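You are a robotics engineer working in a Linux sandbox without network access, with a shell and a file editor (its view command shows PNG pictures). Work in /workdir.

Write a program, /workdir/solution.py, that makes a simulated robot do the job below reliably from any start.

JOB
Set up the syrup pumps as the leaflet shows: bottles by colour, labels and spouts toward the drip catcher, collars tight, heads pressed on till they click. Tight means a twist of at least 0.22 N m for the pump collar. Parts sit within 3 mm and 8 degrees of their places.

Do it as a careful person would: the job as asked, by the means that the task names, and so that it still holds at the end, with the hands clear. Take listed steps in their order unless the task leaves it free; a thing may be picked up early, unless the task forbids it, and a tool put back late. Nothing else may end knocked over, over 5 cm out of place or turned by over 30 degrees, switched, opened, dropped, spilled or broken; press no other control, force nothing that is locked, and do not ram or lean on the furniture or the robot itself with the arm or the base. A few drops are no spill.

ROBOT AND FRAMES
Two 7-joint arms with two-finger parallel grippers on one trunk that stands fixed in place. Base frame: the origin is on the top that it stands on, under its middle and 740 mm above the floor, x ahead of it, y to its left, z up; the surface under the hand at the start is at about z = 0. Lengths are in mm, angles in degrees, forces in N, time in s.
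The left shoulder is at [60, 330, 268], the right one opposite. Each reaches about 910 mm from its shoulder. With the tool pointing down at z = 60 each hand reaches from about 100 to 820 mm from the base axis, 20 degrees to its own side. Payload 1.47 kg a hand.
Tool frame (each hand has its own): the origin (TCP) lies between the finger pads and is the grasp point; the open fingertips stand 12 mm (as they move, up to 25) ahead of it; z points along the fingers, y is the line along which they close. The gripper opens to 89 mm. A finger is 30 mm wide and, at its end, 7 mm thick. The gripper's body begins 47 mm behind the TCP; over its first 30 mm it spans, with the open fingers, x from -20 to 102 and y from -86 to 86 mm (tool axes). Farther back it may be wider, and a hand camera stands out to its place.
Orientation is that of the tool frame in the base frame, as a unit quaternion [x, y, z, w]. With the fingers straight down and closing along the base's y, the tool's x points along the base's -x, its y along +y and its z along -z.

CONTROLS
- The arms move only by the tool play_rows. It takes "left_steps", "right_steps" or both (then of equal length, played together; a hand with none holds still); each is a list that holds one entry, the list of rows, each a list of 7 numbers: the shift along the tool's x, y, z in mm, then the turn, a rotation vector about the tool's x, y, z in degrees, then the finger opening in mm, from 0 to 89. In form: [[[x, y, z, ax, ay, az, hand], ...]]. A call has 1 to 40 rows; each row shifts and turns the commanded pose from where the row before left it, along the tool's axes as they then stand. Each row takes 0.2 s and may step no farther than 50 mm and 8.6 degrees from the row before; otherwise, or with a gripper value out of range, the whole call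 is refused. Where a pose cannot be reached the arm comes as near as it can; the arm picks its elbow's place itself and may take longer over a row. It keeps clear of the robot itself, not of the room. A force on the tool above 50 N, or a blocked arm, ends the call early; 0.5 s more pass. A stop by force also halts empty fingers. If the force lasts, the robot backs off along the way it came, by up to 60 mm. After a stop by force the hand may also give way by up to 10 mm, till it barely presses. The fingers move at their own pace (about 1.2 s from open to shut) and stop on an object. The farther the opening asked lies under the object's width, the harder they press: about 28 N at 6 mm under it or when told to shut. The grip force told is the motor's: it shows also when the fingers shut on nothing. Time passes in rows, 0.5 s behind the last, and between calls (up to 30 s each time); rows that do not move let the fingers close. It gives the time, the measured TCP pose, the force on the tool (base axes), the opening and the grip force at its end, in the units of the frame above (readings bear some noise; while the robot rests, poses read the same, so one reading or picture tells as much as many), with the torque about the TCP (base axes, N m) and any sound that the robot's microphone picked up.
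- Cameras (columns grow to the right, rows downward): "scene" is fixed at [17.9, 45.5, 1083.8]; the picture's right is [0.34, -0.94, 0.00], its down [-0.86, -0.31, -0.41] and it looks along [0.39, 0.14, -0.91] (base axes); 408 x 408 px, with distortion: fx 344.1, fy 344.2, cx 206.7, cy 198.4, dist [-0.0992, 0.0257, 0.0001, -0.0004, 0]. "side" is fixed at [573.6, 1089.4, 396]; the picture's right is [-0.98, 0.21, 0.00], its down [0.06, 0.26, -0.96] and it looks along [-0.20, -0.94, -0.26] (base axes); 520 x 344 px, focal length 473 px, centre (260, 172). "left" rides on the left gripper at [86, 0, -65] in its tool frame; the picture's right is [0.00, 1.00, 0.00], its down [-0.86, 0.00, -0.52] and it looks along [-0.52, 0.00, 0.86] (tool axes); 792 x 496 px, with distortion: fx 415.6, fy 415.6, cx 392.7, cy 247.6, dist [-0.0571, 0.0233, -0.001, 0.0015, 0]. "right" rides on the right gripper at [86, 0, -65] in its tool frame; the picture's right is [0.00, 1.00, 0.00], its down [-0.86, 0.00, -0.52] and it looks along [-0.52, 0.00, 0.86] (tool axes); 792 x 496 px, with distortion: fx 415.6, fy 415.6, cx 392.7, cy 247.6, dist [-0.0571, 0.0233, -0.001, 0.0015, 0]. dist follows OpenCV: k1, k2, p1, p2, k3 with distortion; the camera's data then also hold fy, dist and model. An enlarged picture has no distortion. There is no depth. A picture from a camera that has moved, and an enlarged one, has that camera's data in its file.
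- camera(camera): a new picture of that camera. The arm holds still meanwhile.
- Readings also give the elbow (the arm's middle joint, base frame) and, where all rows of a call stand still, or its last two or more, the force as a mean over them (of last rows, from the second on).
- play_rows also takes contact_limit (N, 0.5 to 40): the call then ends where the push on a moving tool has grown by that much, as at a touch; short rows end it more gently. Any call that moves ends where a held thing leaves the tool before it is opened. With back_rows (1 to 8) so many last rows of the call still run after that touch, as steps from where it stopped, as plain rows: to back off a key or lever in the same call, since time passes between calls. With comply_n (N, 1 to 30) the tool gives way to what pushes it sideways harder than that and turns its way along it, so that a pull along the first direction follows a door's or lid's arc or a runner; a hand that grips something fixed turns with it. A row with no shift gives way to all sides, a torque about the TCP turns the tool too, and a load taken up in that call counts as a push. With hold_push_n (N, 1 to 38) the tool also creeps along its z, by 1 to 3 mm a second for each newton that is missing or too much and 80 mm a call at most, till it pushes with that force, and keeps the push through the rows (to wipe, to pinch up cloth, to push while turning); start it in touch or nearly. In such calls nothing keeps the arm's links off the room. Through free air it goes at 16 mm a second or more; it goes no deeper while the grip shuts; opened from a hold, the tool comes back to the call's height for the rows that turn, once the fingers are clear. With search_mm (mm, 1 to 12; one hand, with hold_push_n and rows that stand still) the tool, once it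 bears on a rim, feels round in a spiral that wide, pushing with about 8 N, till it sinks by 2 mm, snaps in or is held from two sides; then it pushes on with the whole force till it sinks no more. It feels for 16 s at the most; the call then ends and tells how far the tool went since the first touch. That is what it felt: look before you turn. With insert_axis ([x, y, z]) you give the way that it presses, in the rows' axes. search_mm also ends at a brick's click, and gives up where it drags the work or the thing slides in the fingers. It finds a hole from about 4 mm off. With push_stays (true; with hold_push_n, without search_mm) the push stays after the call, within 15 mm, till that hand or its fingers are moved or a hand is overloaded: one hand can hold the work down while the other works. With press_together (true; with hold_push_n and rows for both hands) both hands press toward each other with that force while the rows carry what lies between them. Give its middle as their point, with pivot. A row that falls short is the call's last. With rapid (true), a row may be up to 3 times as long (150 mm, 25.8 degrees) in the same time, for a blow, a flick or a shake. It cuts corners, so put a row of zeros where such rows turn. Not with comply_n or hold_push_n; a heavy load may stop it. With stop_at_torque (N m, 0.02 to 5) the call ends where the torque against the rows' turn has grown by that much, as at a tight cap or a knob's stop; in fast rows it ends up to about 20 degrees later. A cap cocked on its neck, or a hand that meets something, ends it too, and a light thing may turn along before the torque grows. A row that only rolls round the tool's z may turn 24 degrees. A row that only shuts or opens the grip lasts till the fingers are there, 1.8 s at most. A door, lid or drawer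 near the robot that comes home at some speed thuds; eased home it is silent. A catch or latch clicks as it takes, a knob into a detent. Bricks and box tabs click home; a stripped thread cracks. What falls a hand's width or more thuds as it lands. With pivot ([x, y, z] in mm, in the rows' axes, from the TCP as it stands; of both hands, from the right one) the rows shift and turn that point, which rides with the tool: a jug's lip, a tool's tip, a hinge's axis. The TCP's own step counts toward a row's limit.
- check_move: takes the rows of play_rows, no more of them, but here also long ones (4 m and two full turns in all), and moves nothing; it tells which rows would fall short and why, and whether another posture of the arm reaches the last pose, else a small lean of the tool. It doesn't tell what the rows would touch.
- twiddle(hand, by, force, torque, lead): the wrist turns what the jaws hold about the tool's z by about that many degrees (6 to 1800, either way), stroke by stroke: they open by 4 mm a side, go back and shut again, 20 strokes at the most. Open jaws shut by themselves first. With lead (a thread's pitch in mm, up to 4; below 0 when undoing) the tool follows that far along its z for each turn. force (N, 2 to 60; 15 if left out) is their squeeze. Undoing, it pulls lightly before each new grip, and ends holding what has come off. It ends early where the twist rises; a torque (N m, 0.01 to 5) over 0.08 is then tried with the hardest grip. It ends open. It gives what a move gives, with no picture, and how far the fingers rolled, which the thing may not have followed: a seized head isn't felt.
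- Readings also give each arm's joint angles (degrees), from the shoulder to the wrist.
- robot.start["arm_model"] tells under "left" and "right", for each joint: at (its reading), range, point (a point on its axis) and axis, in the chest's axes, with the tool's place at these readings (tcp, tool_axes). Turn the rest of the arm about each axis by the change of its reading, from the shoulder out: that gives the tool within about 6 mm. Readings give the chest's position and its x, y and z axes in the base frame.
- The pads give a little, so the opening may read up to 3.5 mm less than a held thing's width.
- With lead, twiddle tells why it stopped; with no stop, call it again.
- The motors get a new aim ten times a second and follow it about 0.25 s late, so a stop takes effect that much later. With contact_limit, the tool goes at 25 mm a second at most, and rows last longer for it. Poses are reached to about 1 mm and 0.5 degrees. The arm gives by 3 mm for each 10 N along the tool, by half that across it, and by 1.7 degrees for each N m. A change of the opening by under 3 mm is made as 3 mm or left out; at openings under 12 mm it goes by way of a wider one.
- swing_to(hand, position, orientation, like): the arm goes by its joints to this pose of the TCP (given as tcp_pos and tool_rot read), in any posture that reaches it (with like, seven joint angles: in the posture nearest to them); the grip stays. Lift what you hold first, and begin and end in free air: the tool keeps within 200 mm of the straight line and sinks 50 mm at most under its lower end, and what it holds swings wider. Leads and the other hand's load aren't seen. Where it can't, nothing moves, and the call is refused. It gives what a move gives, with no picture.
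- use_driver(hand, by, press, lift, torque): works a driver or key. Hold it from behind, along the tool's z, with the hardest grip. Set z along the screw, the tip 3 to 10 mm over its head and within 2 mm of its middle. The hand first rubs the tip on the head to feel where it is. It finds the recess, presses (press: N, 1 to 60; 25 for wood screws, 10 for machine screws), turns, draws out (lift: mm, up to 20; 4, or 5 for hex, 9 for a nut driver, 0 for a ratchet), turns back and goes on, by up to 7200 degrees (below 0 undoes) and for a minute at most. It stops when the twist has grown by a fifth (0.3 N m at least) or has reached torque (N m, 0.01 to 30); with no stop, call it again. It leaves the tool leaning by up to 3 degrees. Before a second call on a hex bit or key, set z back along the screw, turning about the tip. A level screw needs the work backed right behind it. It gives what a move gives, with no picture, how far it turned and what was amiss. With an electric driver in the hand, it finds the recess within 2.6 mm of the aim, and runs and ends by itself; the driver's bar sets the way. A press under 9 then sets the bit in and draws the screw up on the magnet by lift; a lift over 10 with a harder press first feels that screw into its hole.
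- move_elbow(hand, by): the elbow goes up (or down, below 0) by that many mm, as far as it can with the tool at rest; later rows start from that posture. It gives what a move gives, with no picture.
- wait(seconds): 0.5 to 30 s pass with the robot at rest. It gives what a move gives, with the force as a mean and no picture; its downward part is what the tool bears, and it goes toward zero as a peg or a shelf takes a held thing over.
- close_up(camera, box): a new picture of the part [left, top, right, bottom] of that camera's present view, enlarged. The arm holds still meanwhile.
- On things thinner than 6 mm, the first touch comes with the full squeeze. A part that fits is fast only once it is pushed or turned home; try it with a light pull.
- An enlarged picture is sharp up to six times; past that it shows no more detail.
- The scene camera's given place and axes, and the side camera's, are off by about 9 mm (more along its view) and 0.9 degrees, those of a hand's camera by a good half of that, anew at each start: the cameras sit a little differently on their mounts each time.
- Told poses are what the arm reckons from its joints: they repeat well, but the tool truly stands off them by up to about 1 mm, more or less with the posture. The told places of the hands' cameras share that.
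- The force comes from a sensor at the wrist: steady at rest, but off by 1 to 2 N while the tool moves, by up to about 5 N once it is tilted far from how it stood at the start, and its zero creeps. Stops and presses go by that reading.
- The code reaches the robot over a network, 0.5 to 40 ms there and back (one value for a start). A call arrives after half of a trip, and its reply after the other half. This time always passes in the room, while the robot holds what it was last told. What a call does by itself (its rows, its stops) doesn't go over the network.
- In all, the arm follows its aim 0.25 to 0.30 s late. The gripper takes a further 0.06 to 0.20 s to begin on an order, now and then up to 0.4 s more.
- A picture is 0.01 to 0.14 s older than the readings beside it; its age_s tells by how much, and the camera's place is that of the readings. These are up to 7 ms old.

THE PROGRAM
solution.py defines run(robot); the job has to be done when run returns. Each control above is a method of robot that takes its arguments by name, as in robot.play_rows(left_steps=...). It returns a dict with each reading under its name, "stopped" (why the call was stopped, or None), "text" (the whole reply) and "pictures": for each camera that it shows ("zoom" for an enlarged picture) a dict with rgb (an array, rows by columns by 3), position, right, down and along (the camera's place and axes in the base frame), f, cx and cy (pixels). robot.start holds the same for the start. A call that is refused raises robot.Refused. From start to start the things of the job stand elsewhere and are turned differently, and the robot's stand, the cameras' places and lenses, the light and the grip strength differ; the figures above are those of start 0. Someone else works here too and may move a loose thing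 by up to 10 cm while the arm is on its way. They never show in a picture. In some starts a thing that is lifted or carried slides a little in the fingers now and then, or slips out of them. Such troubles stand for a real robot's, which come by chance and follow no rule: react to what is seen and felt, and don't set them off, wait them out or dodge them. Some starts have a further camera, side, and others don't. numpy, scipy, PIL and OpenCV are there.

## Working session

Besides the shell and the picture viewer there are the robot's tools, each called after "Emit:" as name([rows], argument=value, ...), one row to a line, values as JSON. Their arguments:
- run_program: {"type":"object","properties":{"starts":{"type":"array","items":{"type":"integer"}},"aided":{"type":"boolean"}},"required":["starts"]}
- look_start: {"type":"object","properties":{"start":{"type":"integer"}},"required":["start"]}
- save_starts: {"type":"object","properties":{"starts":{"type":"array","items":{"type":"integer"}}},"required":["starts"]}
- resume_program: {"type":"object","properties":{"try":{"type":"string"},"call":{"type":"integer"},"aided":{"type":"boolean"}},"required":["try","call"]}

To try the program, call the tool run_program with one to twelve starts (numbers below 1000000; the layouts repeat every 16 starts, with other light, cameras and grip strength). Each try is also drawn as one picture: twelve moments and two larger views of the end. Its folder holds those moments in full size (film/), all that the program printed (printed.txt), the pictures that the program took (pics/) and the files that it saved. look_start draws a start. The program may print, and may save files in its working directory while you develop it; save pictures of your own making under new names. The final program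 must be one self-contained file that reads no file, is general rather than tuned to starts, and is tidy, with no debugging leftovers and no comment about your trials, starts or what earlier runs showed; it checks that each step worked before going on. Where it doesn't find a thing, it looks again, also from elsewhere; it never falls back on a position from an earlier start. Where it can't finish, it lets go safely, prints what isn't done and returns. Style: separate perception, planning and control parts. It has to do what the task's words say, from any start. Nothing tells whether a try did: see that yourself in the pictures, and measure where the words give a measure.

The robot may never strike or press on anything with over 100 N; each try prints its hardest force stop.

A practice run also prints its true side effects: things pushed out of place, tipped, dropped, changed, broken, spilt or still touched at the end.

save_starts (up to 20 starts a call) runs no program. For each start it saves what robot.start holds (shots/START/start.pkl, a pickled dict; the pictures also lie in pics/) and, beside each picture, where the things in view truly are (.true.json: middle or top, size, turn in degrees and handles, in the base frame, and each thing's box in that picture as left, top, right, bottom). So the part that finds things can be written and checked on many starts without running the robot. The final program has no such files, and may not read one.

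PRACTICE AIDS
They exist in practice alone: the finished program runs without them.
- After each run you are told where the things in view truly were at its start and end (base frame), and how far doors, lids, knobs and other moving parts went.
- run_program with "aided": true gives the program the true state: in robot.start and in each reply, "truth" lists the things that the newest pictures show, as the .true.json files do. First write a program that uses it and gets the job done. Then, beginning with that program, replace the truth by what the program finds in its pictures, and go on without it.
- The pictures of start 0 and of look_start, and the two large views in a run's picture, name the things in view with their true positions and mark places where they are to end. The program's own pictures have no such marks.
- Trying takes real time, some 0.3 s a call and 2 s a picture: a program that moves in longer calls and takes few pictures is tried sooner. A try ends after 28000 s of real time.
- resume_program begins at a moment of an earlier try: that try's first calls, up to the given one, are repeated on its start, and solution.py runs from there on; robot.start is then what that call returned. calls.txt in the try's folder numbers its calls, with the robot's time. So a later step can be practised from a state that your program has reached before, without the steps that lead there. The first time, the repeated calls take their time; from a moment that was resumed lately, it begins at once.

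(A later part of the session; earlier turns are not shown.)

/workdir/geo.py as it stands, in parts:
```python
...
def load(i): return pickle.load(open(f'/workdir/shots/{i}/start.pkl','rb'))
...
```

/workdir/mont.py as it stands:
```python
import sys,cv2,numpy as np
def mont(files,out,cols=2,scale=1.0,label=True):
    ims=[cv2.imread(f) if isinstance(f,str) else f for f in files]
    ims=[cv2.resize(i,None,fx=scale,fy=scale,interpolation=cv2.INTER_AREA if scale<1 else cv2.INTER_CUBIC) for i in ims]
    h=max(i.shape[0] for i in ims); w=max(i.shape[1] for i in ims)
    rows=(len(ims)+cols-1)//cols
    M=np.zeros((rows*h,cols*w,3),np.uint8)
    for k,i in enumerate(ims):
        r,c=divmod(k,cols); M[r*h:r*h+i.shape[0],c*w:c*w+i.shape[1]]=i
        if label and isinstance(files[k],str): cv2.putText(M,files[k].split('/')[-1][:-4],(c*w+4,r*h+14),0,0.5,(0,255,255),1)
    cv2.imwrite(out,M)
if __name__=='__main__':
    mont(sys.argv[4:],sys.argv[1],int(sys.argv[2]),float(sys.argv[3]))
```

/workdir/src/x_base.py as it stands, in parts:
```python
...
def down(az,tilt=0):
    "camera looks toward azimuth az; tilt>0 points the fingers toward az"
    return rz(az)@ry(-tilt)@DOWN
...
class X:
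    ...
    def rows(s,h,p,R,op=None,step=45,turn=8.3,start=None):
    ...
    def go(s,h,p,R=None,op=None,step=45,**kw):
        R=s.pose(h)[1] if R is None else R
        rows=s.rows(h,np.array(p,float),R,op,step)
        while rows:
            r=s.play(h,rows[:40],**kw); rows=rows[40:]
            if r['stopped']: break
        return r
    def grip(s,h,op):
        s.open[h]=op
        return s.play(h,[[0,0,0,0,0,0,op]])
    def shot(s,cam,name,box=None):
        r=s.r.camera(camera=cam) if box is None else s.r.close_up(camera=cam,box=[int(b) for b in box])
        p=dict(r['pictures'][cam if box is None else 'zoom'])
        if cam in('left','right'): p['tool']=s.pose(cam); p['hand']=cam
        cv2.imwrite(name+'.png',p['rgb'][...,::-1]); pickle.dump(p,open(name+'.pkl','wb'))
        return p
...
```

View /workdir/v/m.png

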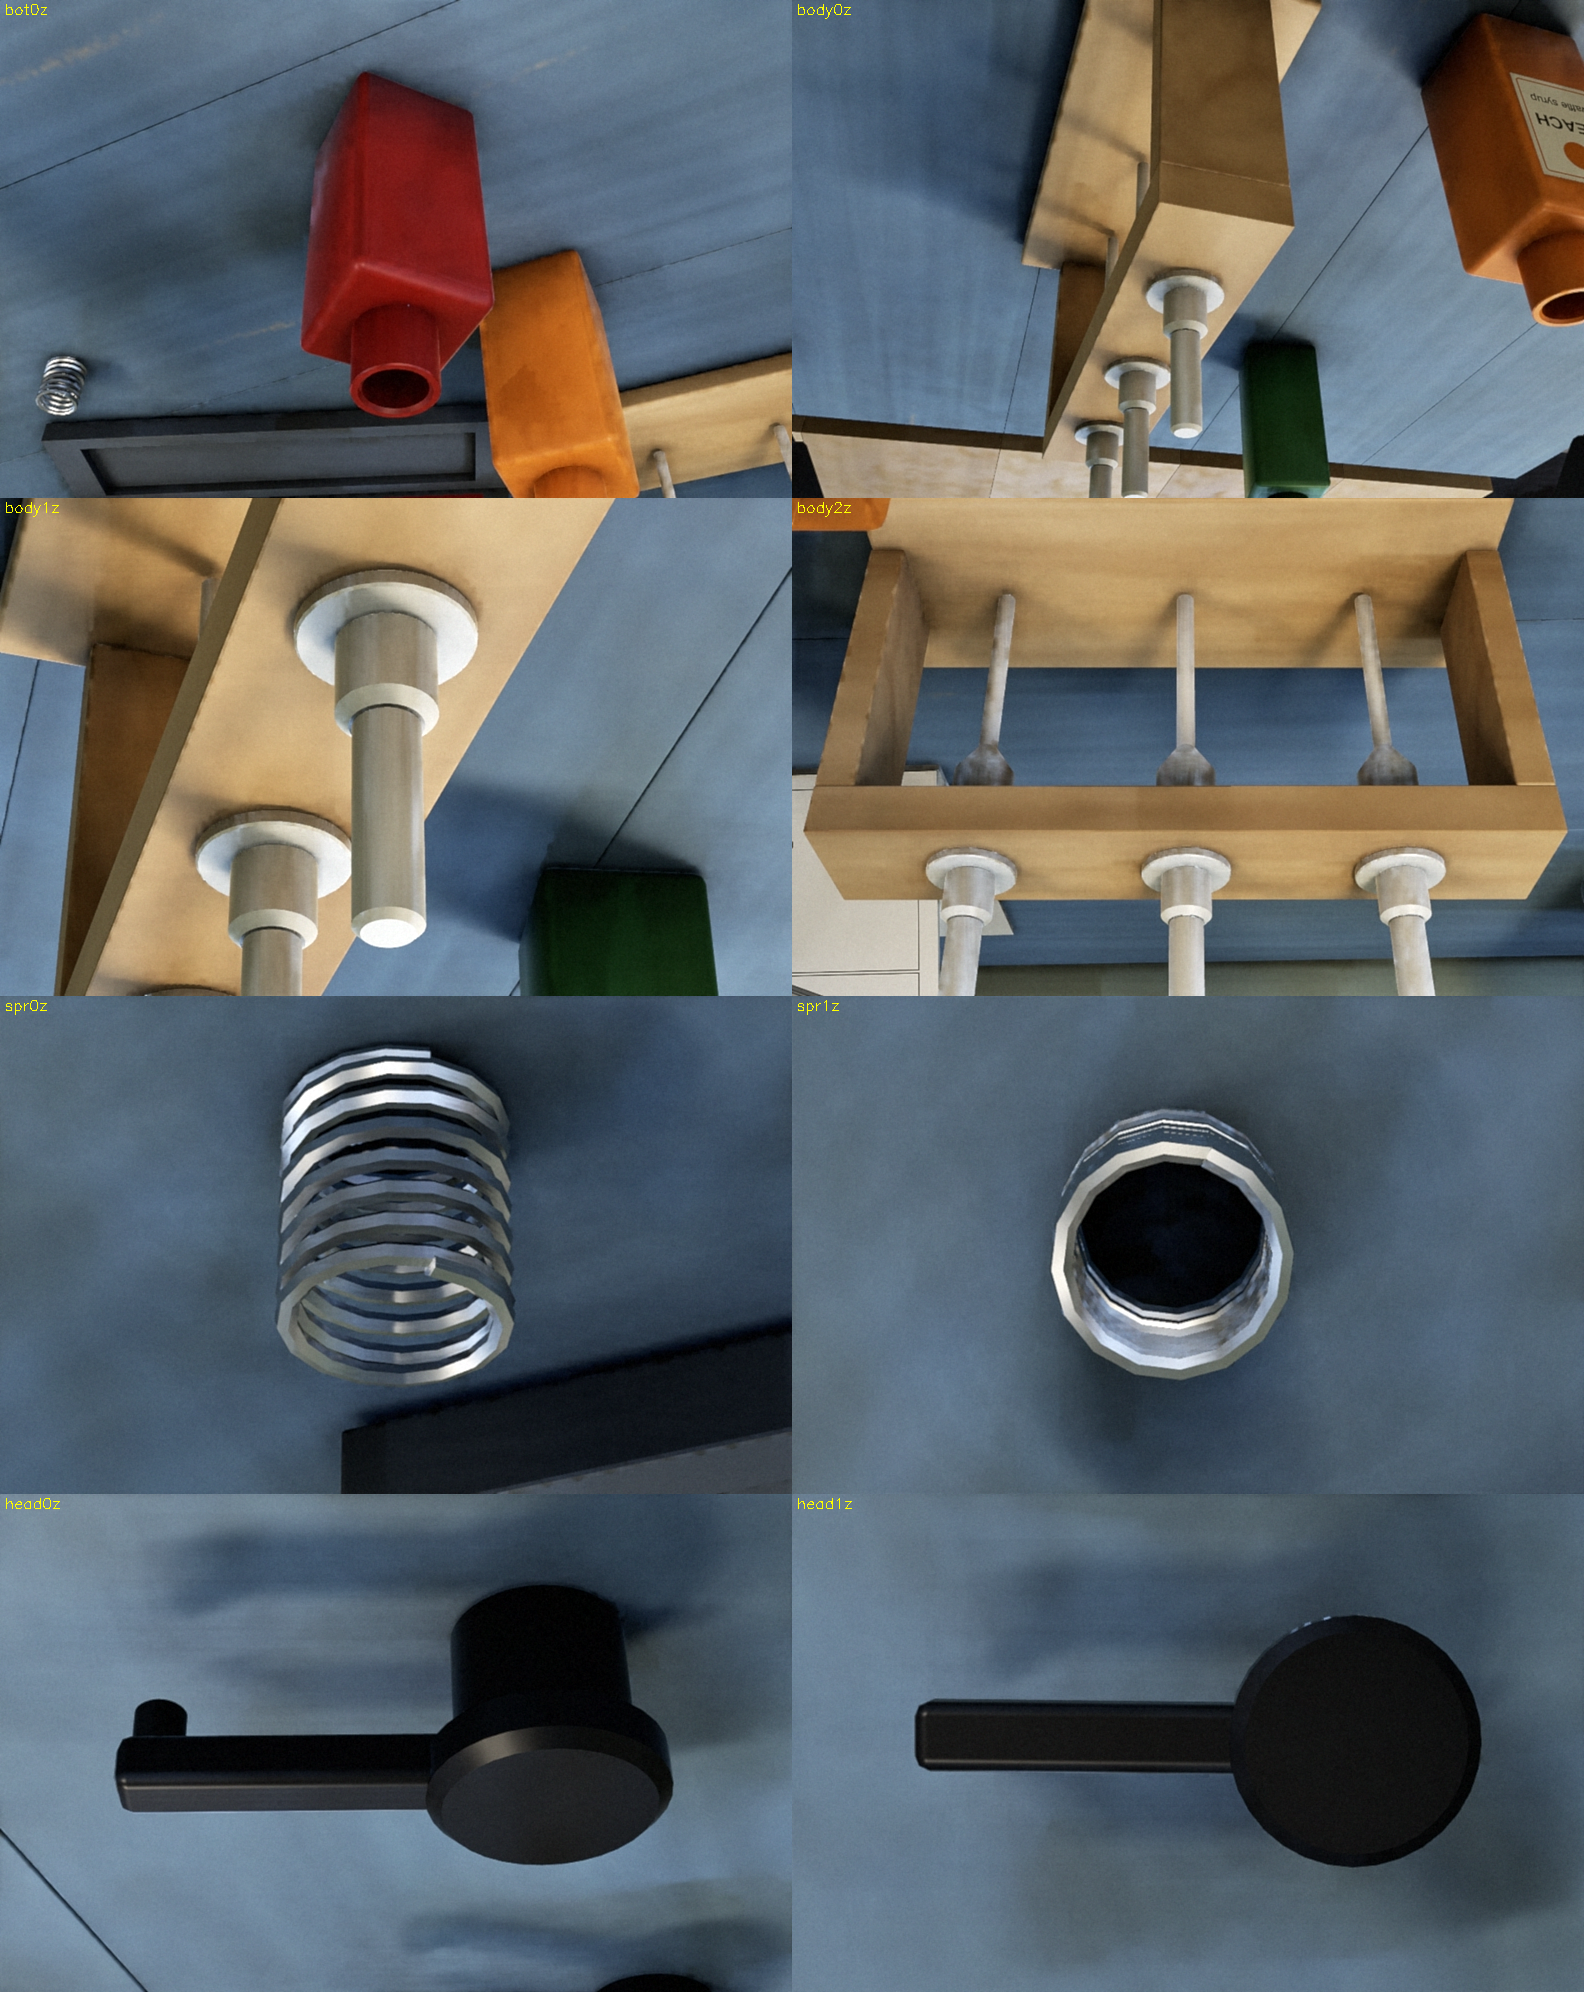

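View /workdir/v/m2.png

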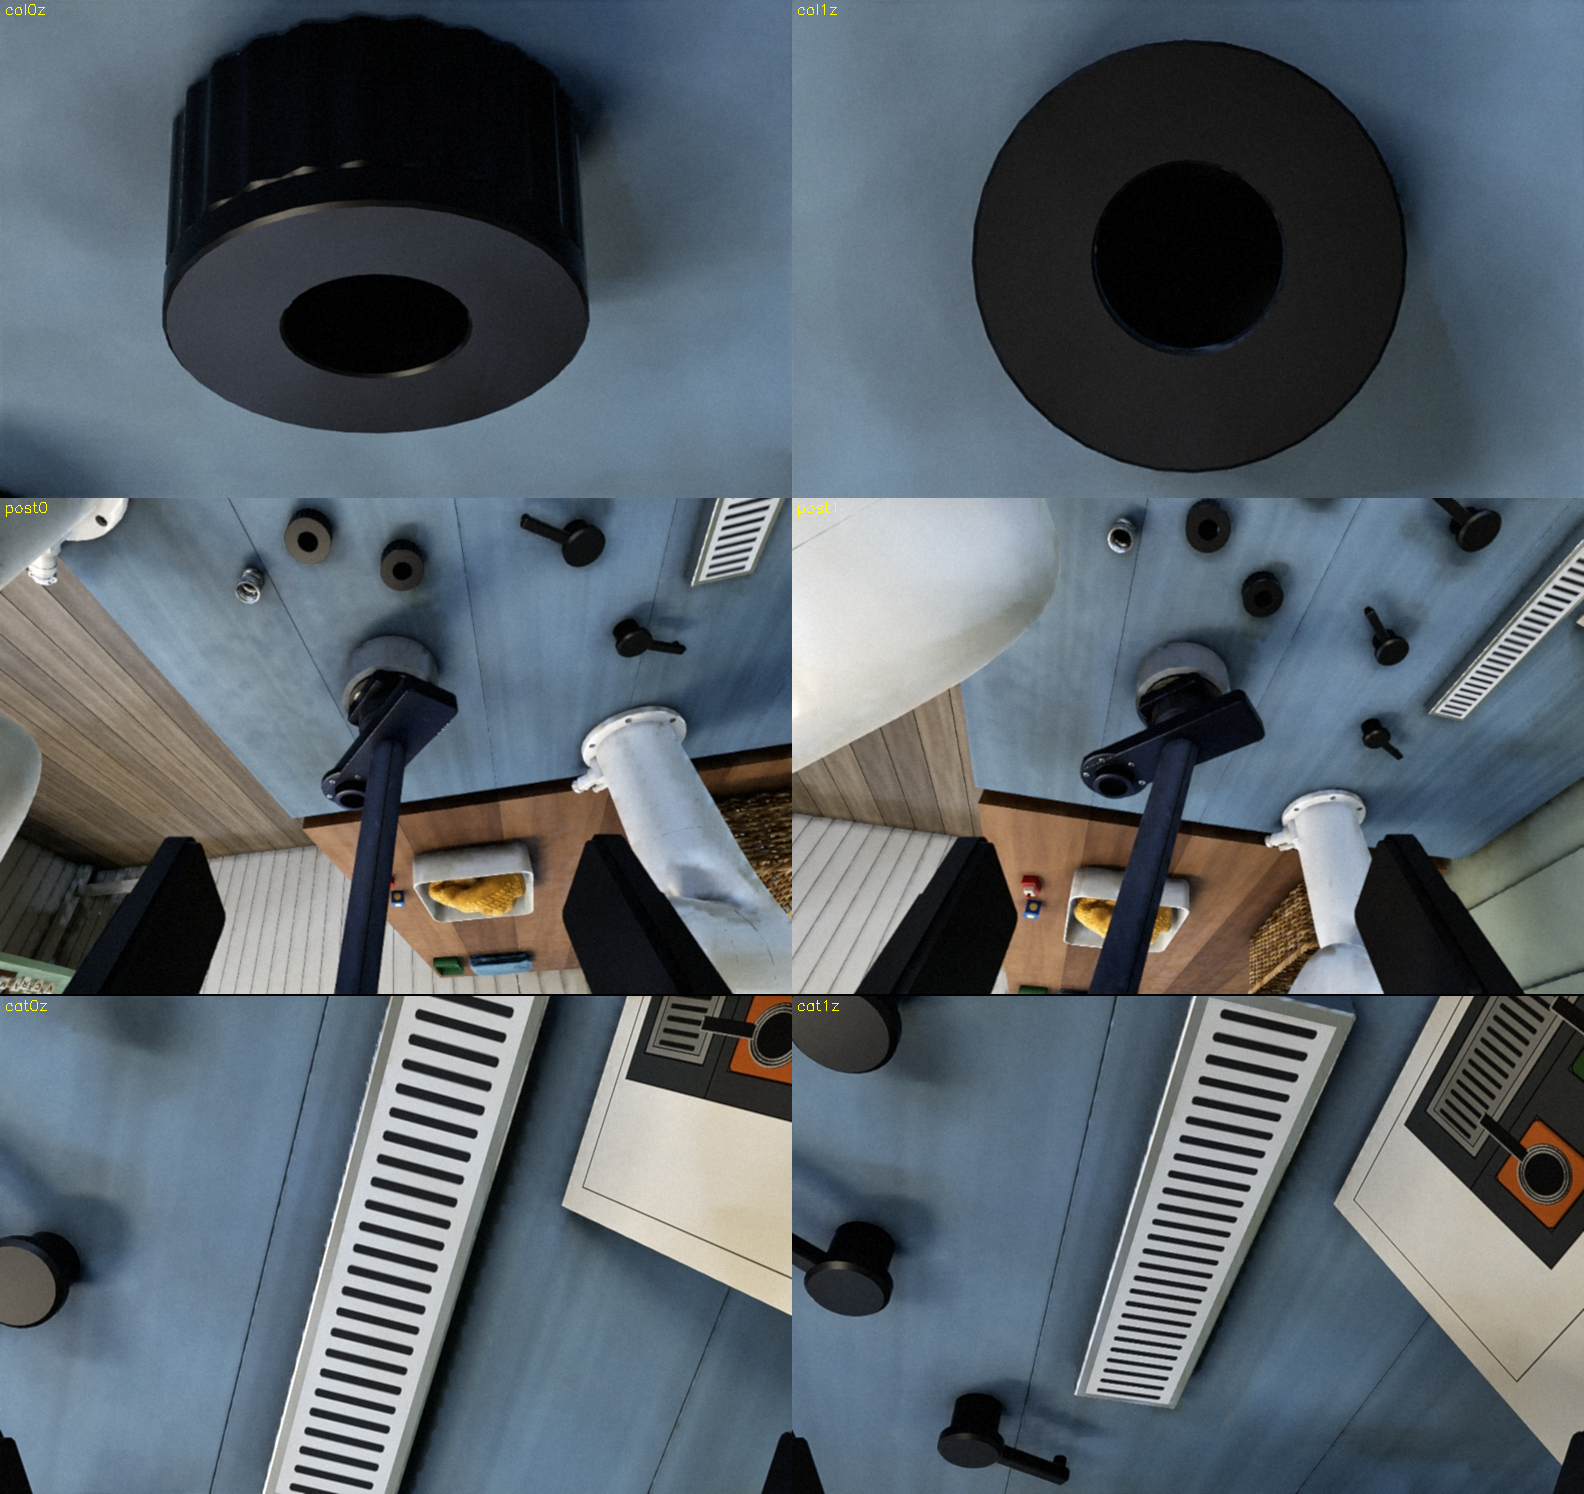

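```bash
cd /workdir; cat > ba.py <<'E'
import numpy as np, cv2, pickle, glob, sys
from scipy.optimize import least_squares
from scipy.spatial.transform import Rotation as Rot
def rays(p,uv):
    K=np.array([[p['f'],0,p['cx']],[0,p.get('fy',p['f']),p['cy']],[0,0,1]])
    n=cv2.undistortPoints(np.asarray(uv,float).reshape(-1,1,2),K,np.array(p.get('dist',np.zeros(5)),float)).reshape(-1,2)
    return np.c_[n,np.ones(len(n))]
def campose(p,h):
    R=np.c_[p['right'],p['down'],p['along']]; u,_,vt=np.linalg.svd(R); R=u@vt
    return np.array(p['position'])+R@h[:3], R@Rot.from_rotvec(h[3:],degrees=True).as_matrix()
def calib(P):
    sift=cv2.SIFT_create(contrastThreshold=0.015,enable_precise_upscale=True)
    F=[]
    for p in P:
        k,d=sift.detectAndCompute(cv2.cvtColor(p['rgb'],cv2.COLOR_RGB2GRAY),None)
        F.append((rays(p,[q.pt for q in k]),d))
    M=[]
    def res1(i,j,a,b,h):
        c1,R1=campose(P[i],h); c2,R2=campose(P[j],h)
        u=a@R1.T; v=b@R2.T; t=c2-c1
        n=np.cross(u,v); e=n@t
        g=np.sqrt((np.cross(t,v)**2).sum(1)/P[i]['f']**2+(np.cross(t,u)**2).sum(1)/P[j]['f']**2)
        return e/g
    for i in range(len(P)):
        for j in range(i):
            if np.linalg.norm(P[i]['position']-P[j]['position'])<30: continue
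            m=[a for a,b in cv2.BFMatcher().knnMatch(F[i][1],F[j][1],k=2) if a.distance<0.65*b.distance]
            if len(m)<12: continue
            a=F[i][0][[q.queryIdx for q in m]]; b=F[j][0][[q.trainIdx for q in m]]
            ok=(np.abs(res1(i,j,a,b,np.zeros(6)))<25)&(np.linalg.norm(a-b,axis=1)>0.02)
            if ok.sum()>=10: M.append((i,j,a[ok],b[ok]))
    h=np.zeros(6)
    f=lambda h:np.concatenate([res1(*m,h) for m in M])
    for s in (5,2,.7):
        r=least_squares(f,h,loss='cauchy',f_scale=s); h=r.x
    e=f(h); print(len(M),len(e),np.median(abs(e)),h.round(3), np.sqrt(np.diag(np.linalg.inv(r.jac.T@r.jac))).round(3))
    return h
if __name__=='__main__':
    P=[pickle.load(open(f,'rb')) for f in sorted(glob.glob(sys.argv[1]+'/*.pkl'))]
    P=[p for p in P if p.get('hand')=='left']
    calib([p for p in P if 'dist' in p]); calib([p for p in P if 'dist' not in p]); calib(P)
    for p in P[:6]:
        t,R=p['tool']; print(R.T@(p['position']-t), (R.T@p['along']).round(4),(R.T@p['right']).round(4))
E
python3 ba.py runs/004_start3; python3 ba.py runs/003_start3
```

```text
49 1575 0.4627843103345955 [-0.569  0.672  8.796 -0.252  0.349  0.206] [0.181 0.239 0.293 0.03  0.025 0.022]
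10 167 1.1775305009209227 [ 2.725 -3.007 -4.707 -1.153 -0.185  1.124] [1.093 1.266 3.937 0.155 0.15  0.22 ]
89 2215 0.5813656987597626 [-0.592  0.811  8.697 -0.25   0.351  0.224] [0.17  0.198 0.244 0.029 0.023 0.02 ]
[ 85.9219988    0.1105653  -64.33589897] [-0.5162 -0.001   0.8565] [-1.000e-03  9.999e-01  5.000e-04]
[ 86.04690457   0.14750444 -64.39098117] [-0.5163 -0.0009  0.8564] [-8.000e-04  9.999e-01  7.000e-04]
[ 8.58779618e+01  7.29402990e-02 -6.40978967e+01] [-0.5162 -0.0014  0.8565] [-0.001  1.     0.001]
[ 85.6128548   -0.32237432 -64.41952474] [-0.5163 -0.0015  0.8564] [-6.0e-04  1.0e+00  1.4e-03]
[ 86.64428267   0.49743325 -64.28305251] [-5.176e-01  4.000e-04  8.557e-01] [-6.e-04  1.e+00 -9.e-04]
[ 86.5411428    0.57019075 -64.34683741] [-5.174e-01  2.000e-04  8.557e-01] [-0.001  1.    -0.001]
27 1470 0.4896991012853872 [ 0.247  1.128 31.177 -0.285  0.215  0.535] [0.441 0.379 7.382 0.052 0.085 0.163]
18 443 0.6908998916976136 [ 5.269 -0.033 24.873 -0.604 -0.584  1.193] [ 0.839  0.671 14.793  0.116  0.147  0.259]
73 2456 0.5432009281709833 [ 0.821  1.098 30.18  -0.302  0.123  0.585] [0.346 0.289 5.785 0.043 0.066 0.122]
[ 8.69510246e+01  2.96558572e-02 -6.41533978e+01] [-5.160e-01 -3.000e-04  8.565e-01] [9.e-04 1.e+00 9.e-04]
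[ 86.72675226   0.21502663 -63.92178194] [-5.187e-01  4.000e-04  8.549e-01] [ 1.000e-04  9.999e-01 -4.000e-04]
[ 86.07693327   0.46344072 -64.4134053 ] [-0.5171 -0.0021  0.8558] [-0.0018  1.      0.0014]
[ 85.43249903   0.26358248 -64.3383916 ] [-5.151e-01 -2.000e-04  8.571e-01] [-4.e-04  1.e+00 -1.e-04]
[ 85.52410035   0.25633853 -64.31961249] [-5.178e-01  8.000e-04  8.555e-01] [1.5e-03 1.0e+00 1.0e-04]
[ 86.8940503    0.41472293 -64.2357535 ] [-5.177e-01 -1.000e-04  8.556e-01] [-3.0000e-04  1.0001e+00 -0.0000e+00]
```

```bash
cd /workdir; cat > meas.py <<'E'
"offline measuring tool: fit parametric edge models"
import numpy as np, cv2, pickle, glob
from scipy.optimize import least_squares
from scipy.ndimage import map_coordinates, gaussian_filter1d
from scipy.spatial.transform import Rotation as Rot
from ba import campose, rays
def L(f): return pickle.load(open(f,'rb'))
def rz(a): return Rot.from_euler('z',a,degrees=True).as_matrix()
def proj(p,h,P):
    c,R=campose(p,h); d=(np.asarray(P,float)-c)@R; x=d[...,0]/d[...,2]; y=d[...,1]/d[...,2]
    if 'dist' in p:
        k1,k2,p1,p2,k3=p['dist']; r2=x*x+y*y; g=1+k1*r2+k2*r2**2+k3*r2**3
        x,y=x*g+2*p1*x*y+p2*(r2+2*x*x), y*g+p1*(r2+2*y*y)+2*p2*x*y
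    return np.stack([p['f']*x+p['cx'],p.get('fy',p['f'])*y+p['cy']],-1)
def onz(p,h,uv,z):
    c,R=campose(p,h); d=rays(p,uv)@R.T; return c+d*((z-c[2])/d[:,2:3])
def tri(h,obs):
    A=np.zeros((3,3)); b=np.zeros(3)
    for p,uv in obs:
        c,R=campose(p,h); d=(rays(p,[uv])@R.T)[0]; d/=np.linalg.norm(d); M=np.eye(3)-np.outer(d,d); A+=M; b+=M@c
    return np.linalg.solve(A,b)
def seg(a,b,n=12):
    a=np.array(a,float); b=np.array(b,float); t=np.linspace(.1,.9,n)[:,None]
    return np.c_[a+(b-a)*t,np.tile((b-a)/np.linalg.norm(b-a),(n,1))]
def rect(x0,x1,y0,y1,z,n=12):
    c=[(x0,y0,z),(x1,y0,z),(x1,y1,z),(x0,y1,z)]
    return [seg(c[i],c[(i+1)%4],n) for i in range(4)]
def edges(p,uv,nrm,w):
    s=np.arange(-w-3,w+3.01,.5); t=np.array([-2,-1,0,1,2.]); tg=nrm[:,::-1]*[1,-1]
    q=uv[:,None,None]+s[None,:,None,None]*nrm[:,None,None]+t[None,None,:,None]*tg[:,None,None]
    im=np.sqrt(p['rgb'].astype(np.float32)+4)*16
    pr=np.stack([map_coordinates(im[...,k],[q[...,1],q[...,0]],order=1,mode='nearest').mean(2) for k in range(3)],-1)
    g=np.linalg.norm(gaussian_filter1d(pr,1.4,axis=1,order=1),axis=2)[:,6:-6]; s=s[6:-6]
    k=np.clip(g.argmax(1),1,len(s)-2); i=np.arange(len(g)); a,b,c=g[i,k-1],g[i,k],g[i,k+1]
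    off=s[k]+.25*(a-c)/np.minimum(a-2*b+c,-1e-6)
    ok=(b>1.2)&(b>=a)&(b>=c)&(uv[:,0]>5)&(uv[:,1]>5)&(uv[:,0]<im.shape[1]-5)&(uv[:,1]<im.shape[0]-5)
    return off,ok
def fit(P,model,par,free,ws=(10,6,3,2,2)):
    par=dict(par)
    H=lambda q:np.array([q['h%d'%i] for i in range(6)])
    for w in ws:
        O=[]
        for p in P:
            E=model(par,campose(p,H(par))[0]); uv=proj(p,H(par),E[:,:3]); t=proj(p,H(par),E[:,:3]+E[:,3:]*.1)-uv
            n=t[:,::-1]*[1,-1]/np.linalg.norm(t,axis=1,keepdims=True); off,ok=edges(p,uv,n,w); O.append((uv+off[:,None]*n,n,ok))
        def f(x):
            q=dict(par); q.update(zip(free,x))
            return np.concatenate([((proj(p,H(q),model(q,campose(p,H(par))[0])[:,:3])-u)*n).sum(1)[ok] for p,(u,n,ok) in zip(P,O)])
        r=least_squares(f,[par[k] for k in free],loss='cauchy',f_scale=w/5); par.update(zip(free,r.x))
    print('n',len(r.fun),'med',np.median(abs(r.fun)).round(2),{k:round(float(par[k]),2) for k in free})
    return par
def draw(p,model,par):
    h=np.array([par['h%d'%i] for i in range(6)]); im=(255*(p['rgb'][...,::-1]/255)**.7).astype(np.uint8).copy()
    for u in proj(p,h,model(par,campose(p,h)[0])[:,:3]):
        if abs(u).max()<5000: cv2.circle(im,tuple((u*16).astype(int)),14,(0,255,255),-1,cv2.LINE_AA,4)
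    return im
def place(E,q):
    E=np.vstack(E); R=rz(q.get('yaw',0)); return np.c_[E[:,:3]@R.T+[q['x'],q['y'],q.get('z',0)],E[:,3:]@R.T]
H0=dict(zip(['h%d'%i for i in range(6)],[-0.592,0.811,8.697,-0.25,0.351,0.224]))
E
python3 - <<'E'
from meas import *
from mont import mont
P=[L(f'runs/004_start3/cad{i}z.pkl') for i in range(6)]
def caddy(q,c):
    E=rect(-q['L'],q['L'],q['ym'],q['yb'],q['zt'])
    for k in(-1,0,1): E+=rect(k*q['pit']-q['pw'],k*q['pit']+q['pw'],q['py']-q['pw'],q['py']+q['pw'],q['zt'])
    E+=rect(-q['tl'],q['tl'],q['ty']-q['tw'],q['ty']+q['tw'],q['zr'])
    r=rect(-q['L'],q['L'],q['yf'],q['ym'],q['zr']); E+=[r[0],r[1],r[3]]
    return place(E,q)
par=dict(H0,x=444,y=181,yaw=-156,L=130,ym=-2,yb=72.5,yf=-72.5,zt=34,zr=14,pit=85,pw=26,py=35,tl=111,ty=-36,tw=26)
h=np.array(list(H0.values()))
for uv,z in [((1,1),0)]: pass
ims=[draw(p,caddy,par) for p in P[:2]]
par=fit(P,caddy,par,['x','y','yaw','L','ym','zt','zr','pit','pw','py','tl','ty','tw','yf'],(14,10,6,3,2))
par=fit(P,caddy,par,['x','y','yaw','L','ym','zt','zr','pit','pw','py','tl','ty','tw','yf']+list(H0),(4,3,2,2))
mont([draw(p,caddy,par) for p in P[:4]],'v/m.png',2)
E
```

```text
n 1517 med 0.2 {'x': 444.34, 'y': 182.82, 'yaw': -156.08, 'L': 129.69, 'ym': -2.19, 'zt': 33.53, 'zr': 13.4, 'pit': 84.92, 'pw': 25.53, 'py': 32.77, 'tl': 110.51, 'ty': -35.17, 'tw': 27.59, 'yf': -72.12}
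n 1515 med 0.15 {'x': 443.91, 'y': 183.78, 'yaw': -156.6, 'L': 127.75, 'ym': -1.07, 'zt': 33.62, 'zr': 13.84, 'pit': 83.64, 'pw': 25.15, 'py': 33.41, 'tl': 108.82, 'ty': -33.52, 'tw': 27.15, 'yf': -69.95, 'h0': 0.58, 'h1': 0.73, 'h2': 13.49, 'h3': -0.29, 'h4': 0.16, 'h5': 0.69}
```

View /workdir/v/m.png

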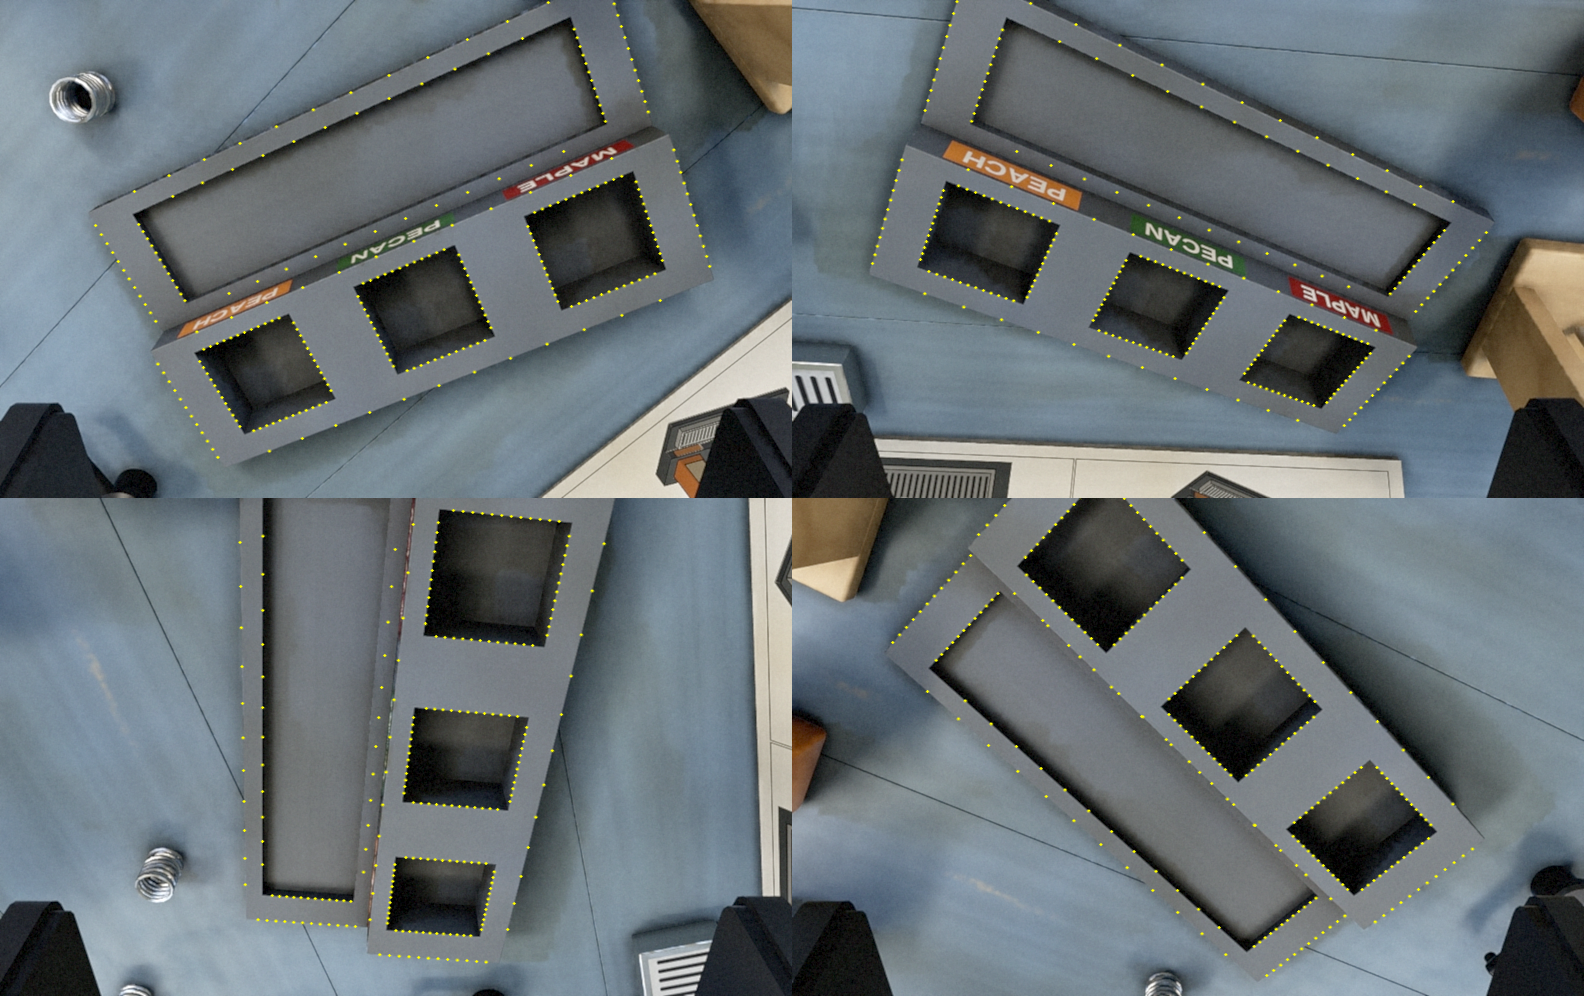

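```bash
cd /workdir; cat >> meas.py <<'E'
def circ(r,z,a0=0,a1=360,n=40,cx=0,cy=0):
    a=np.radians(np.linspace(a0,a1,n,endpoint=False)+(a1-a0)/n/2)
    return np.c_[cx+r*np.cos(a),cy+r*np.sin(a),np.full(n,z),-np.sin(a),np.cos(a),0*a]
def toward(q,c): return np.degrees(np.arctan2(c[1]-q['y'],c[0]-q['x']))-q.get('yaw',0)
def sides(r,z0,z1,az,n=8):
    return [seg([r*np.cos(a),r*np.sin(a),z0],[r*np.cos(a),r*np.sin(a),z1],n) for a in np.radians([az-88,az+88])]
E
python3 - <<'E'
from meas import *
from mont import mont
D='runs/004_start3/'
P=[L(D+f'cad{i}z.pkl') for i in range(6)]+[L(D+f'{n}.pkl') for n in ['cad0','cad2','cad4','bot0','spr0','head0']]
def caddy(q,c):
    E=rect(-q['L'],q['L'],q['ym'],q['yb'],q['zt'])
    for k in(-1,0,1): E+=rect(k*q['pit']-q['pw'],k*q['pit']+q['pw'],q['py']-q['pw'],q['py']+q['pw'],q['zt'])
    r=rect(-q['tl'],q['tl'],q['ty']-q['tw'],q['ty']+q['tw'],q['zr']); E+=r
    r=rect(-q['L'],q['L'],q['yf'],q['ym'],q['zr']); E+=[r[0],r[1],r[3]]
    return place(E,q)
par=dict(H0,x=444.3,y=182.8,z=0,yaw=-156,L=130,ym=-2.5,yb=72.5,yf=-72.5,zt=34,zr=14,pit=85,pw=25.5,py=32.5,tl=110.5,ty=-37.5,tw=25.5)
par=fit(P,caddy,par,['x','y','z','yaw']+list(H0),(5,4,3,2,2))
par=fit(P,caddy,par,['x','y','z','yaw','L','ym','zr','yb','yf','pw','tl','ty','tw']+list(H0),(3,2,2))
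H={k:par[k] for k in H0}; pickle.dump(H,open('v/H3.pkl','wb'))
ims=[]
def collar(q,c):
    a=toward(q,c); return place([circ(q['r'],q['h'],a+80,a+280),circ(q['ri'],q['h'])],q)
P=[L(D+n+'z.pkl') for n in('col0','col1')]
q=fit(P,collar,dict(H,x=195,y=127,r=18,ri=8,h=20),['x','y','r','ri','h'],(40,20,10,5,3)); ims+=[draw(p,collar,q) for p in P]
def spring(q,c):
    a=toward(q,c); return place([circ(q['r'],q['h'],a+80,a+280),circ(q['ri'],q['h'])],q)
P=[L(D+n+'z.pkl') for n in('spr0','spr1')]
q=fit(P,spring,dict(H,x=302,y=250,r=10.3,ri=8.5,h=23),['x','y','r','ri','h'],(14,10,5,3)); ims+=[draw(p,spring,q) for p in P]
mont(ims,'v/m.png',2,.6)
E
```

```text
n 2852 med 0.22 {'x': 444.46, 'y': 182.5, 'z': -0.61, 'yaw': -156.1, 'h0': -0.55, 'h1': 0.7, 'h2': 8.52, 'h3': -0.26, 'h4': 0.36, 'h5': 0.24}
n 2849 med 0.19 {'x': 444.47, 'y': 182.5, 'z': -0.46, 'yaw': -156.12, 'L': 129.75, 'ym': -2.52, 'zr': 13.85, 'yb': 72.21, 'yf': -72.51, 'pw': 25.5, 'tl': 110.52, 'ty': -37.43, 'tw': 25.61, 'h0': -0.54, 'h1': 0.74, 'h2': 8.62, 'h3': -0.27, 'h4': 0.36, 'h5': 0.26}
n 139 med 0.66 {'x': 195.49, 'y': 127.32, 'r': 18.31, 'ri': 8.16, 'h': 18.88}
n 118 med 1.12 {'x': 301.79, 'y': 249.71, 'r': 9.65, 'ri': 8.79, 'h': 22.43}
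```

View /workdir/v/m.png

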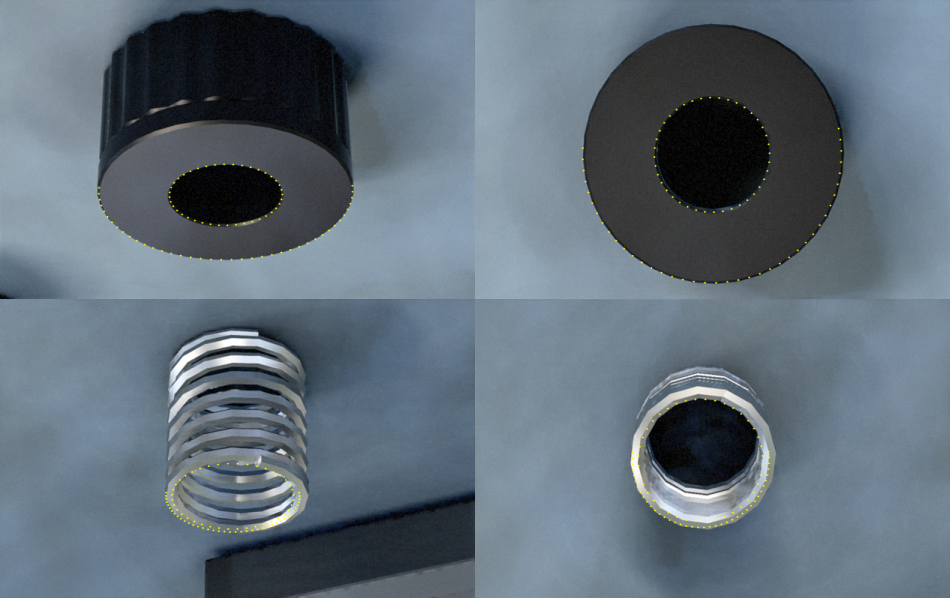

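```bash
cd /workdir; python3 - <<'E'
from meas import *
from mont import mont
D='runs/004_start3/'; H=L('v/H3.pkl'); h=np.array(list(H.values()))
def zon(p,uv,xy):
    "height and side offset where the ray passes the vertical through xy"
    c,R=campose(p,h); d=(rays(p,[uv])@R.T)[0]; t=(np.array(xy)-c[:2])@d[:2]/(d[:2]@d[:2]); q=c+t*d
    return round(float(np.linalg.norm(q[:2]-xy)),2),round(float(q[2]),1)
b1=L(D+'body1z.pkl'); b2=L(D+'body2z.pkl'); b0=L(D+'body0z.pkl')
top=onz(b1,h,[(389,435)],179.5)[0]; print('top',top)
for n,uv in dict(stemL=(351,421),stemR=(427,421),topL=(361,435),bushtopL=(353,208),bushchamL=(335,211),bushchamR=(440,213),bushfoot=(336,138),flTopL=(296,139),flTopR=(478,139),flBot=(294,127)).items(): print(n,zon(b1,uv,top[:2]))
xy=np.array([671.,348]); 
for n,uv in dict(tipL=(385,102),tipR=(402,102),tubeEnd=(384,250),barrelL=(364,276),barrelR=(422,276),fl=(349,374),bush=(369,414)).items(): print(n,zon(b2,uv,xy))
# rack
def loc(P): return (rz(-43)@(P-[671,348,0]).T).T.round(1)
for z in (126,128,130): print(z,loc(onz(b2,h,[(12,332),(775,333),(735,400),(51,401)],z)))
print(loc(onz(b2,h,[(135,169),(655,169),(75,48),(718,10)],10)),loc(onz(b0,h,[(232,265)],10)))
ims=[]
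def bottle(q,c):
    a=toward(q,c); return place([circ(q['r'],q['h'],a+80,a+280),circ(q['ri'],q['h'])]+sides(q['r'],112,125,a),q)
p=L(D+'bot0z.pkl')
q=fit([p],bottle,dict(H,x=410,y=453,r=14,ri=10.5,h=127.5),['x','y','r','ri'],(10,5,3)); ims+=[draw(p,bottle,q)]
xy=np.array([q['x'],q['y']])
print('neck foot',zon(p,(351,333),xy),zon(p,(440,333),xy))
for z in (100,103,106): print(z,(rz(5)@(onz(p,h,[(359,266),(494,298),(302,346)],z)-[*xy,0]).T).T.round(1))
p=L(D+'spr1z.pkl'); print('spring',[zon(p,uv,[301.8,249.7]) for uv in [(260,268),(501,258),(282,268),(480,258)]])
p=L(D+'head0z.pkl'); p1=L(D+'head1z.pkl')
c=tri(h,[(p,(550,311)),(p1,(562,247))]); print('head top',c)
for n,uv in dict(topL=(440,311),discL=(426,297),discR=(673,295),discBot=(433,252),cylL=(451,138),cylR=(623,135)).items(): print(n,zon(p,uv,c[:2]))
print('spout',onz(p1,h,[(124,240),(140,205),(140,275),(438,211),(438,277)],26)-c)
for n,uv in dict(spTop=(125,302),spBot=(125,262),nozBot=(160,218)).items():
    cc,R=campose(p,h); d=(rays(p,[uv])@R.T)[0]; e=onz(p1,h,[(124,240)],26)[0]-c; nn=np.array([-e[1],e[0],0]); t=(c-cc)@nn/(d@nn); print(n,(cc+t*d-[c[0],c[1],0]).round(1),np.linalg.norm((cc+t*d-c)[:2]))
p=L(D+'cat1z.pkl')
def catcher(q,c):
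    return place(rect(-q['a'],q['a'],-q['b'],q['b'],17)+[seg([k*q['s']+e*q['w'],-q['l']*.9,17],[k*q['s']+e*q['w'],q['l']*.9,17],4) for k in np.arange(-11.5,12) for e in(-1,1)],q)
im=cv2.remap(p['rgb'][...,::-1].copy(),*proj(p,h,(np.stack([*np.meshgrid(np.arange(-120,120,.2),np.arange(-40,40,.2)),np.full((400,1200),16.5)],-1)@rz(-135).T+[325,-113,0])).astype(np.float32).transpose(2,0,1),cv2.INTER_CUBIC)
cv2.imwrite('v/m.png',im)
p=L(D+'post0.pkl'); p1=L(D+'post1.pkl')
for n,a,b in [('plateFR',(457,222),(473,237)),('plateFL',(406,176),(441,195)),('mastfoot',(388,246),(388,250)),('back',(335,295),(302,283))]: print(n,tri(h,[(p,a),(p1,b)]).round())
E
```

```text
top [623.94119486 306.39198986 179.5       ]
stemL (5.08, 177.4)
stemR (5.11, 177.5)
topL (3.74, 179.5)
bushtopL (4.9, 142.1)
bushchamL (7.49, 142.7)
bushchamR (7.6, 143.2)
bushfoot (7.44, 129.4)
flTopL (13.32, 129.9)
flTopR (13.47, 130.2)
flBot (13.65, 127.7)
tipL (1.54, 17.2)
tipR (4.68, 17.3)
tubeEnd (1.8, 83.0)
barrelL (8.25, 93.3)
barrelR (10.53, 93.5)
fl (12.36, 129.0)
bush (6.15, 142.1)
126 [[-108.7   21.4  126. ]
 [ 112.2   19.4  126. ]
 [ 112.5  -24.3  126. ]
 [-109.7  -23.2  126. ]]
128 [[-107.3   24.9  128. ]
 [ 110.7   22.9  128. ]
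 [ 111.   -20.2  128. ]
 [-108.2  -19.1  128. ]]
130 [[-105.8   28.3  130. ]
 [ 109.2   26.4  130. ]
 [ 109.5  -16.1  130. ]
 [-106.8  -15.1  130. ]]
[[-103.7  -47.4   10. ]
 [ 108.6  -48.1   10. ]
 [-110.9   20.3   10. ]
 [ 112.1   37.6   10. ]] [[117.  -41.2  10. ]]
n 96 med 0.5 {'x': 409.65, 'y': 455.4, 'r': 14.12, 'ri': 10.17}
neck foot (14.05, 106.0) (14.59, 106.5)
100 [[-20.7  18.6 100. ]
 [ 24.3  23.  100. ]
 [-22.6 -25.3 100. ]]
103 [[-22.   21.5 103. ]
 [ 22.3  25.8 103. ]
 [-23.7 -21.7 103. ]]
106 [[-23.2  24.4 106. ]
 [ 20.4  28.7 106. ]
 [-24.9 -18.1 106. ]]
spring [(9.54, 33.9), (10.47, 32.7), (7.81, 29.8), (8.81, 28.2)]
head top [292.61166013  25.81609644  26.4369403 ]
topL (14.19, 25.9)
discL (15.94, 23.7)
discR (15.73, 26.3)
discBot (14.84, 16.6)
cylL (11.83, -2.6)
cylR (11.83, -0.6)
spout [[-26.91831597  48.10092113  -0.4369403 ]
 [-22.0550929   48.520597    -0.4369403 ]
 [-29.77581625  44.18777358  -0.4369403 ]
 [ -3.91034297  15.73227974  -0.4369403 ]
 [-11.12670552  11.52066197  -0.4369403 ]]
spTop [-26.8  47.8  24.6] 54.78930378470158
spBot [-27.   48.2  18.4] 55.279097511927695
nozBot [-25.   44.7  11.3] 51.17179645708698
plateFR [ 74. -18. 116.]
plateFL [64. 20. 81.]
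mastfoot [ -3.   0. 101.]
back [-94.  14. 110.]
```

View /workdir/v/m.png

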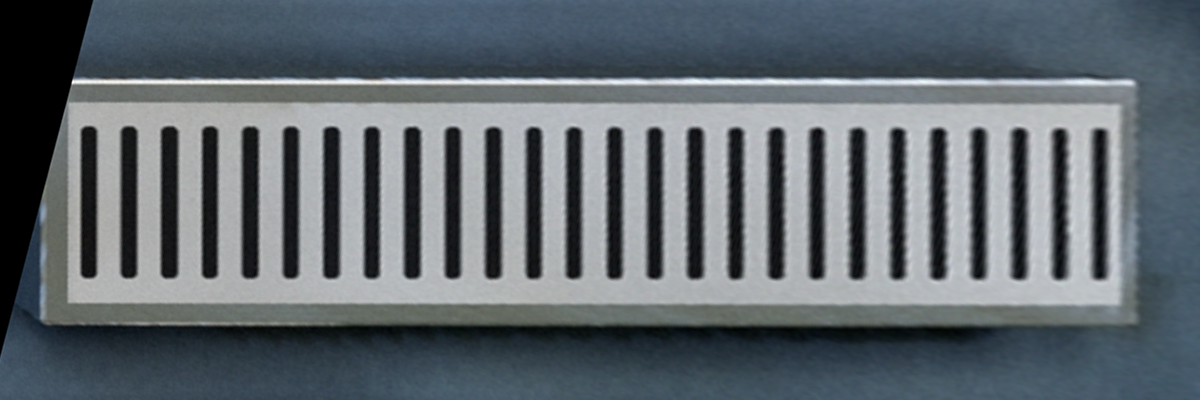

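```bash
cd /workdir; python3 - <<'E'
s=open('src/x_base.py').read()
s=s.replace("rows=s.rows(h,np.array(p,float),R,op,step)","rows=s.rows(h,np.array(p,float),R,op,step)\n        if not kw: rows+=[[0,0,0,0,0,0,s.open[h]]]*2")
open('src/x_base.py','w').write(s)
E
cat > /tmp/e.py <<'E'
def run(robot):
    x=X(robot)
    p=robot.start['pictures']['side']; print({k:v for k,v in p.items() if k!='rgb'})
    r=robot.camera(camera='left'); print(r.keys(), r['text'])
    T=np.array([480,560,280.]); d=T-p['position']; az=np.degrees(np.arctan2(d[1],d[0]))
    def snap(name,k,dz=40):
        d=T+[0,0,dz]-p['position']; z=d@p['along']; c=(p['f']*(d@p['right'])/z+p['cx'],p['f']*(d@p['down'])/z+p['cy'])
        x.shot('side',name,[c[0]-260/k,c[1]-172/k,c[0]+260/k,c[1]+172/k])
    x.go('left',T,down(az+180))
    for op in (89,56,37,21,10):
        x.grip('left',op); r=x.go('left',T); snap(f'g{op}',2.4); x.shot('left',f'l{op}')
    x.go('left',T,down(az+270)); snap('gx',1.6,80)
    x.grip('left',50); x.go('left',T); snap('gx50',2.4)
    print(r['text'])
E
cat src/x_base.py /tmp/e.py > solution.py
```

```text
(no output)
```

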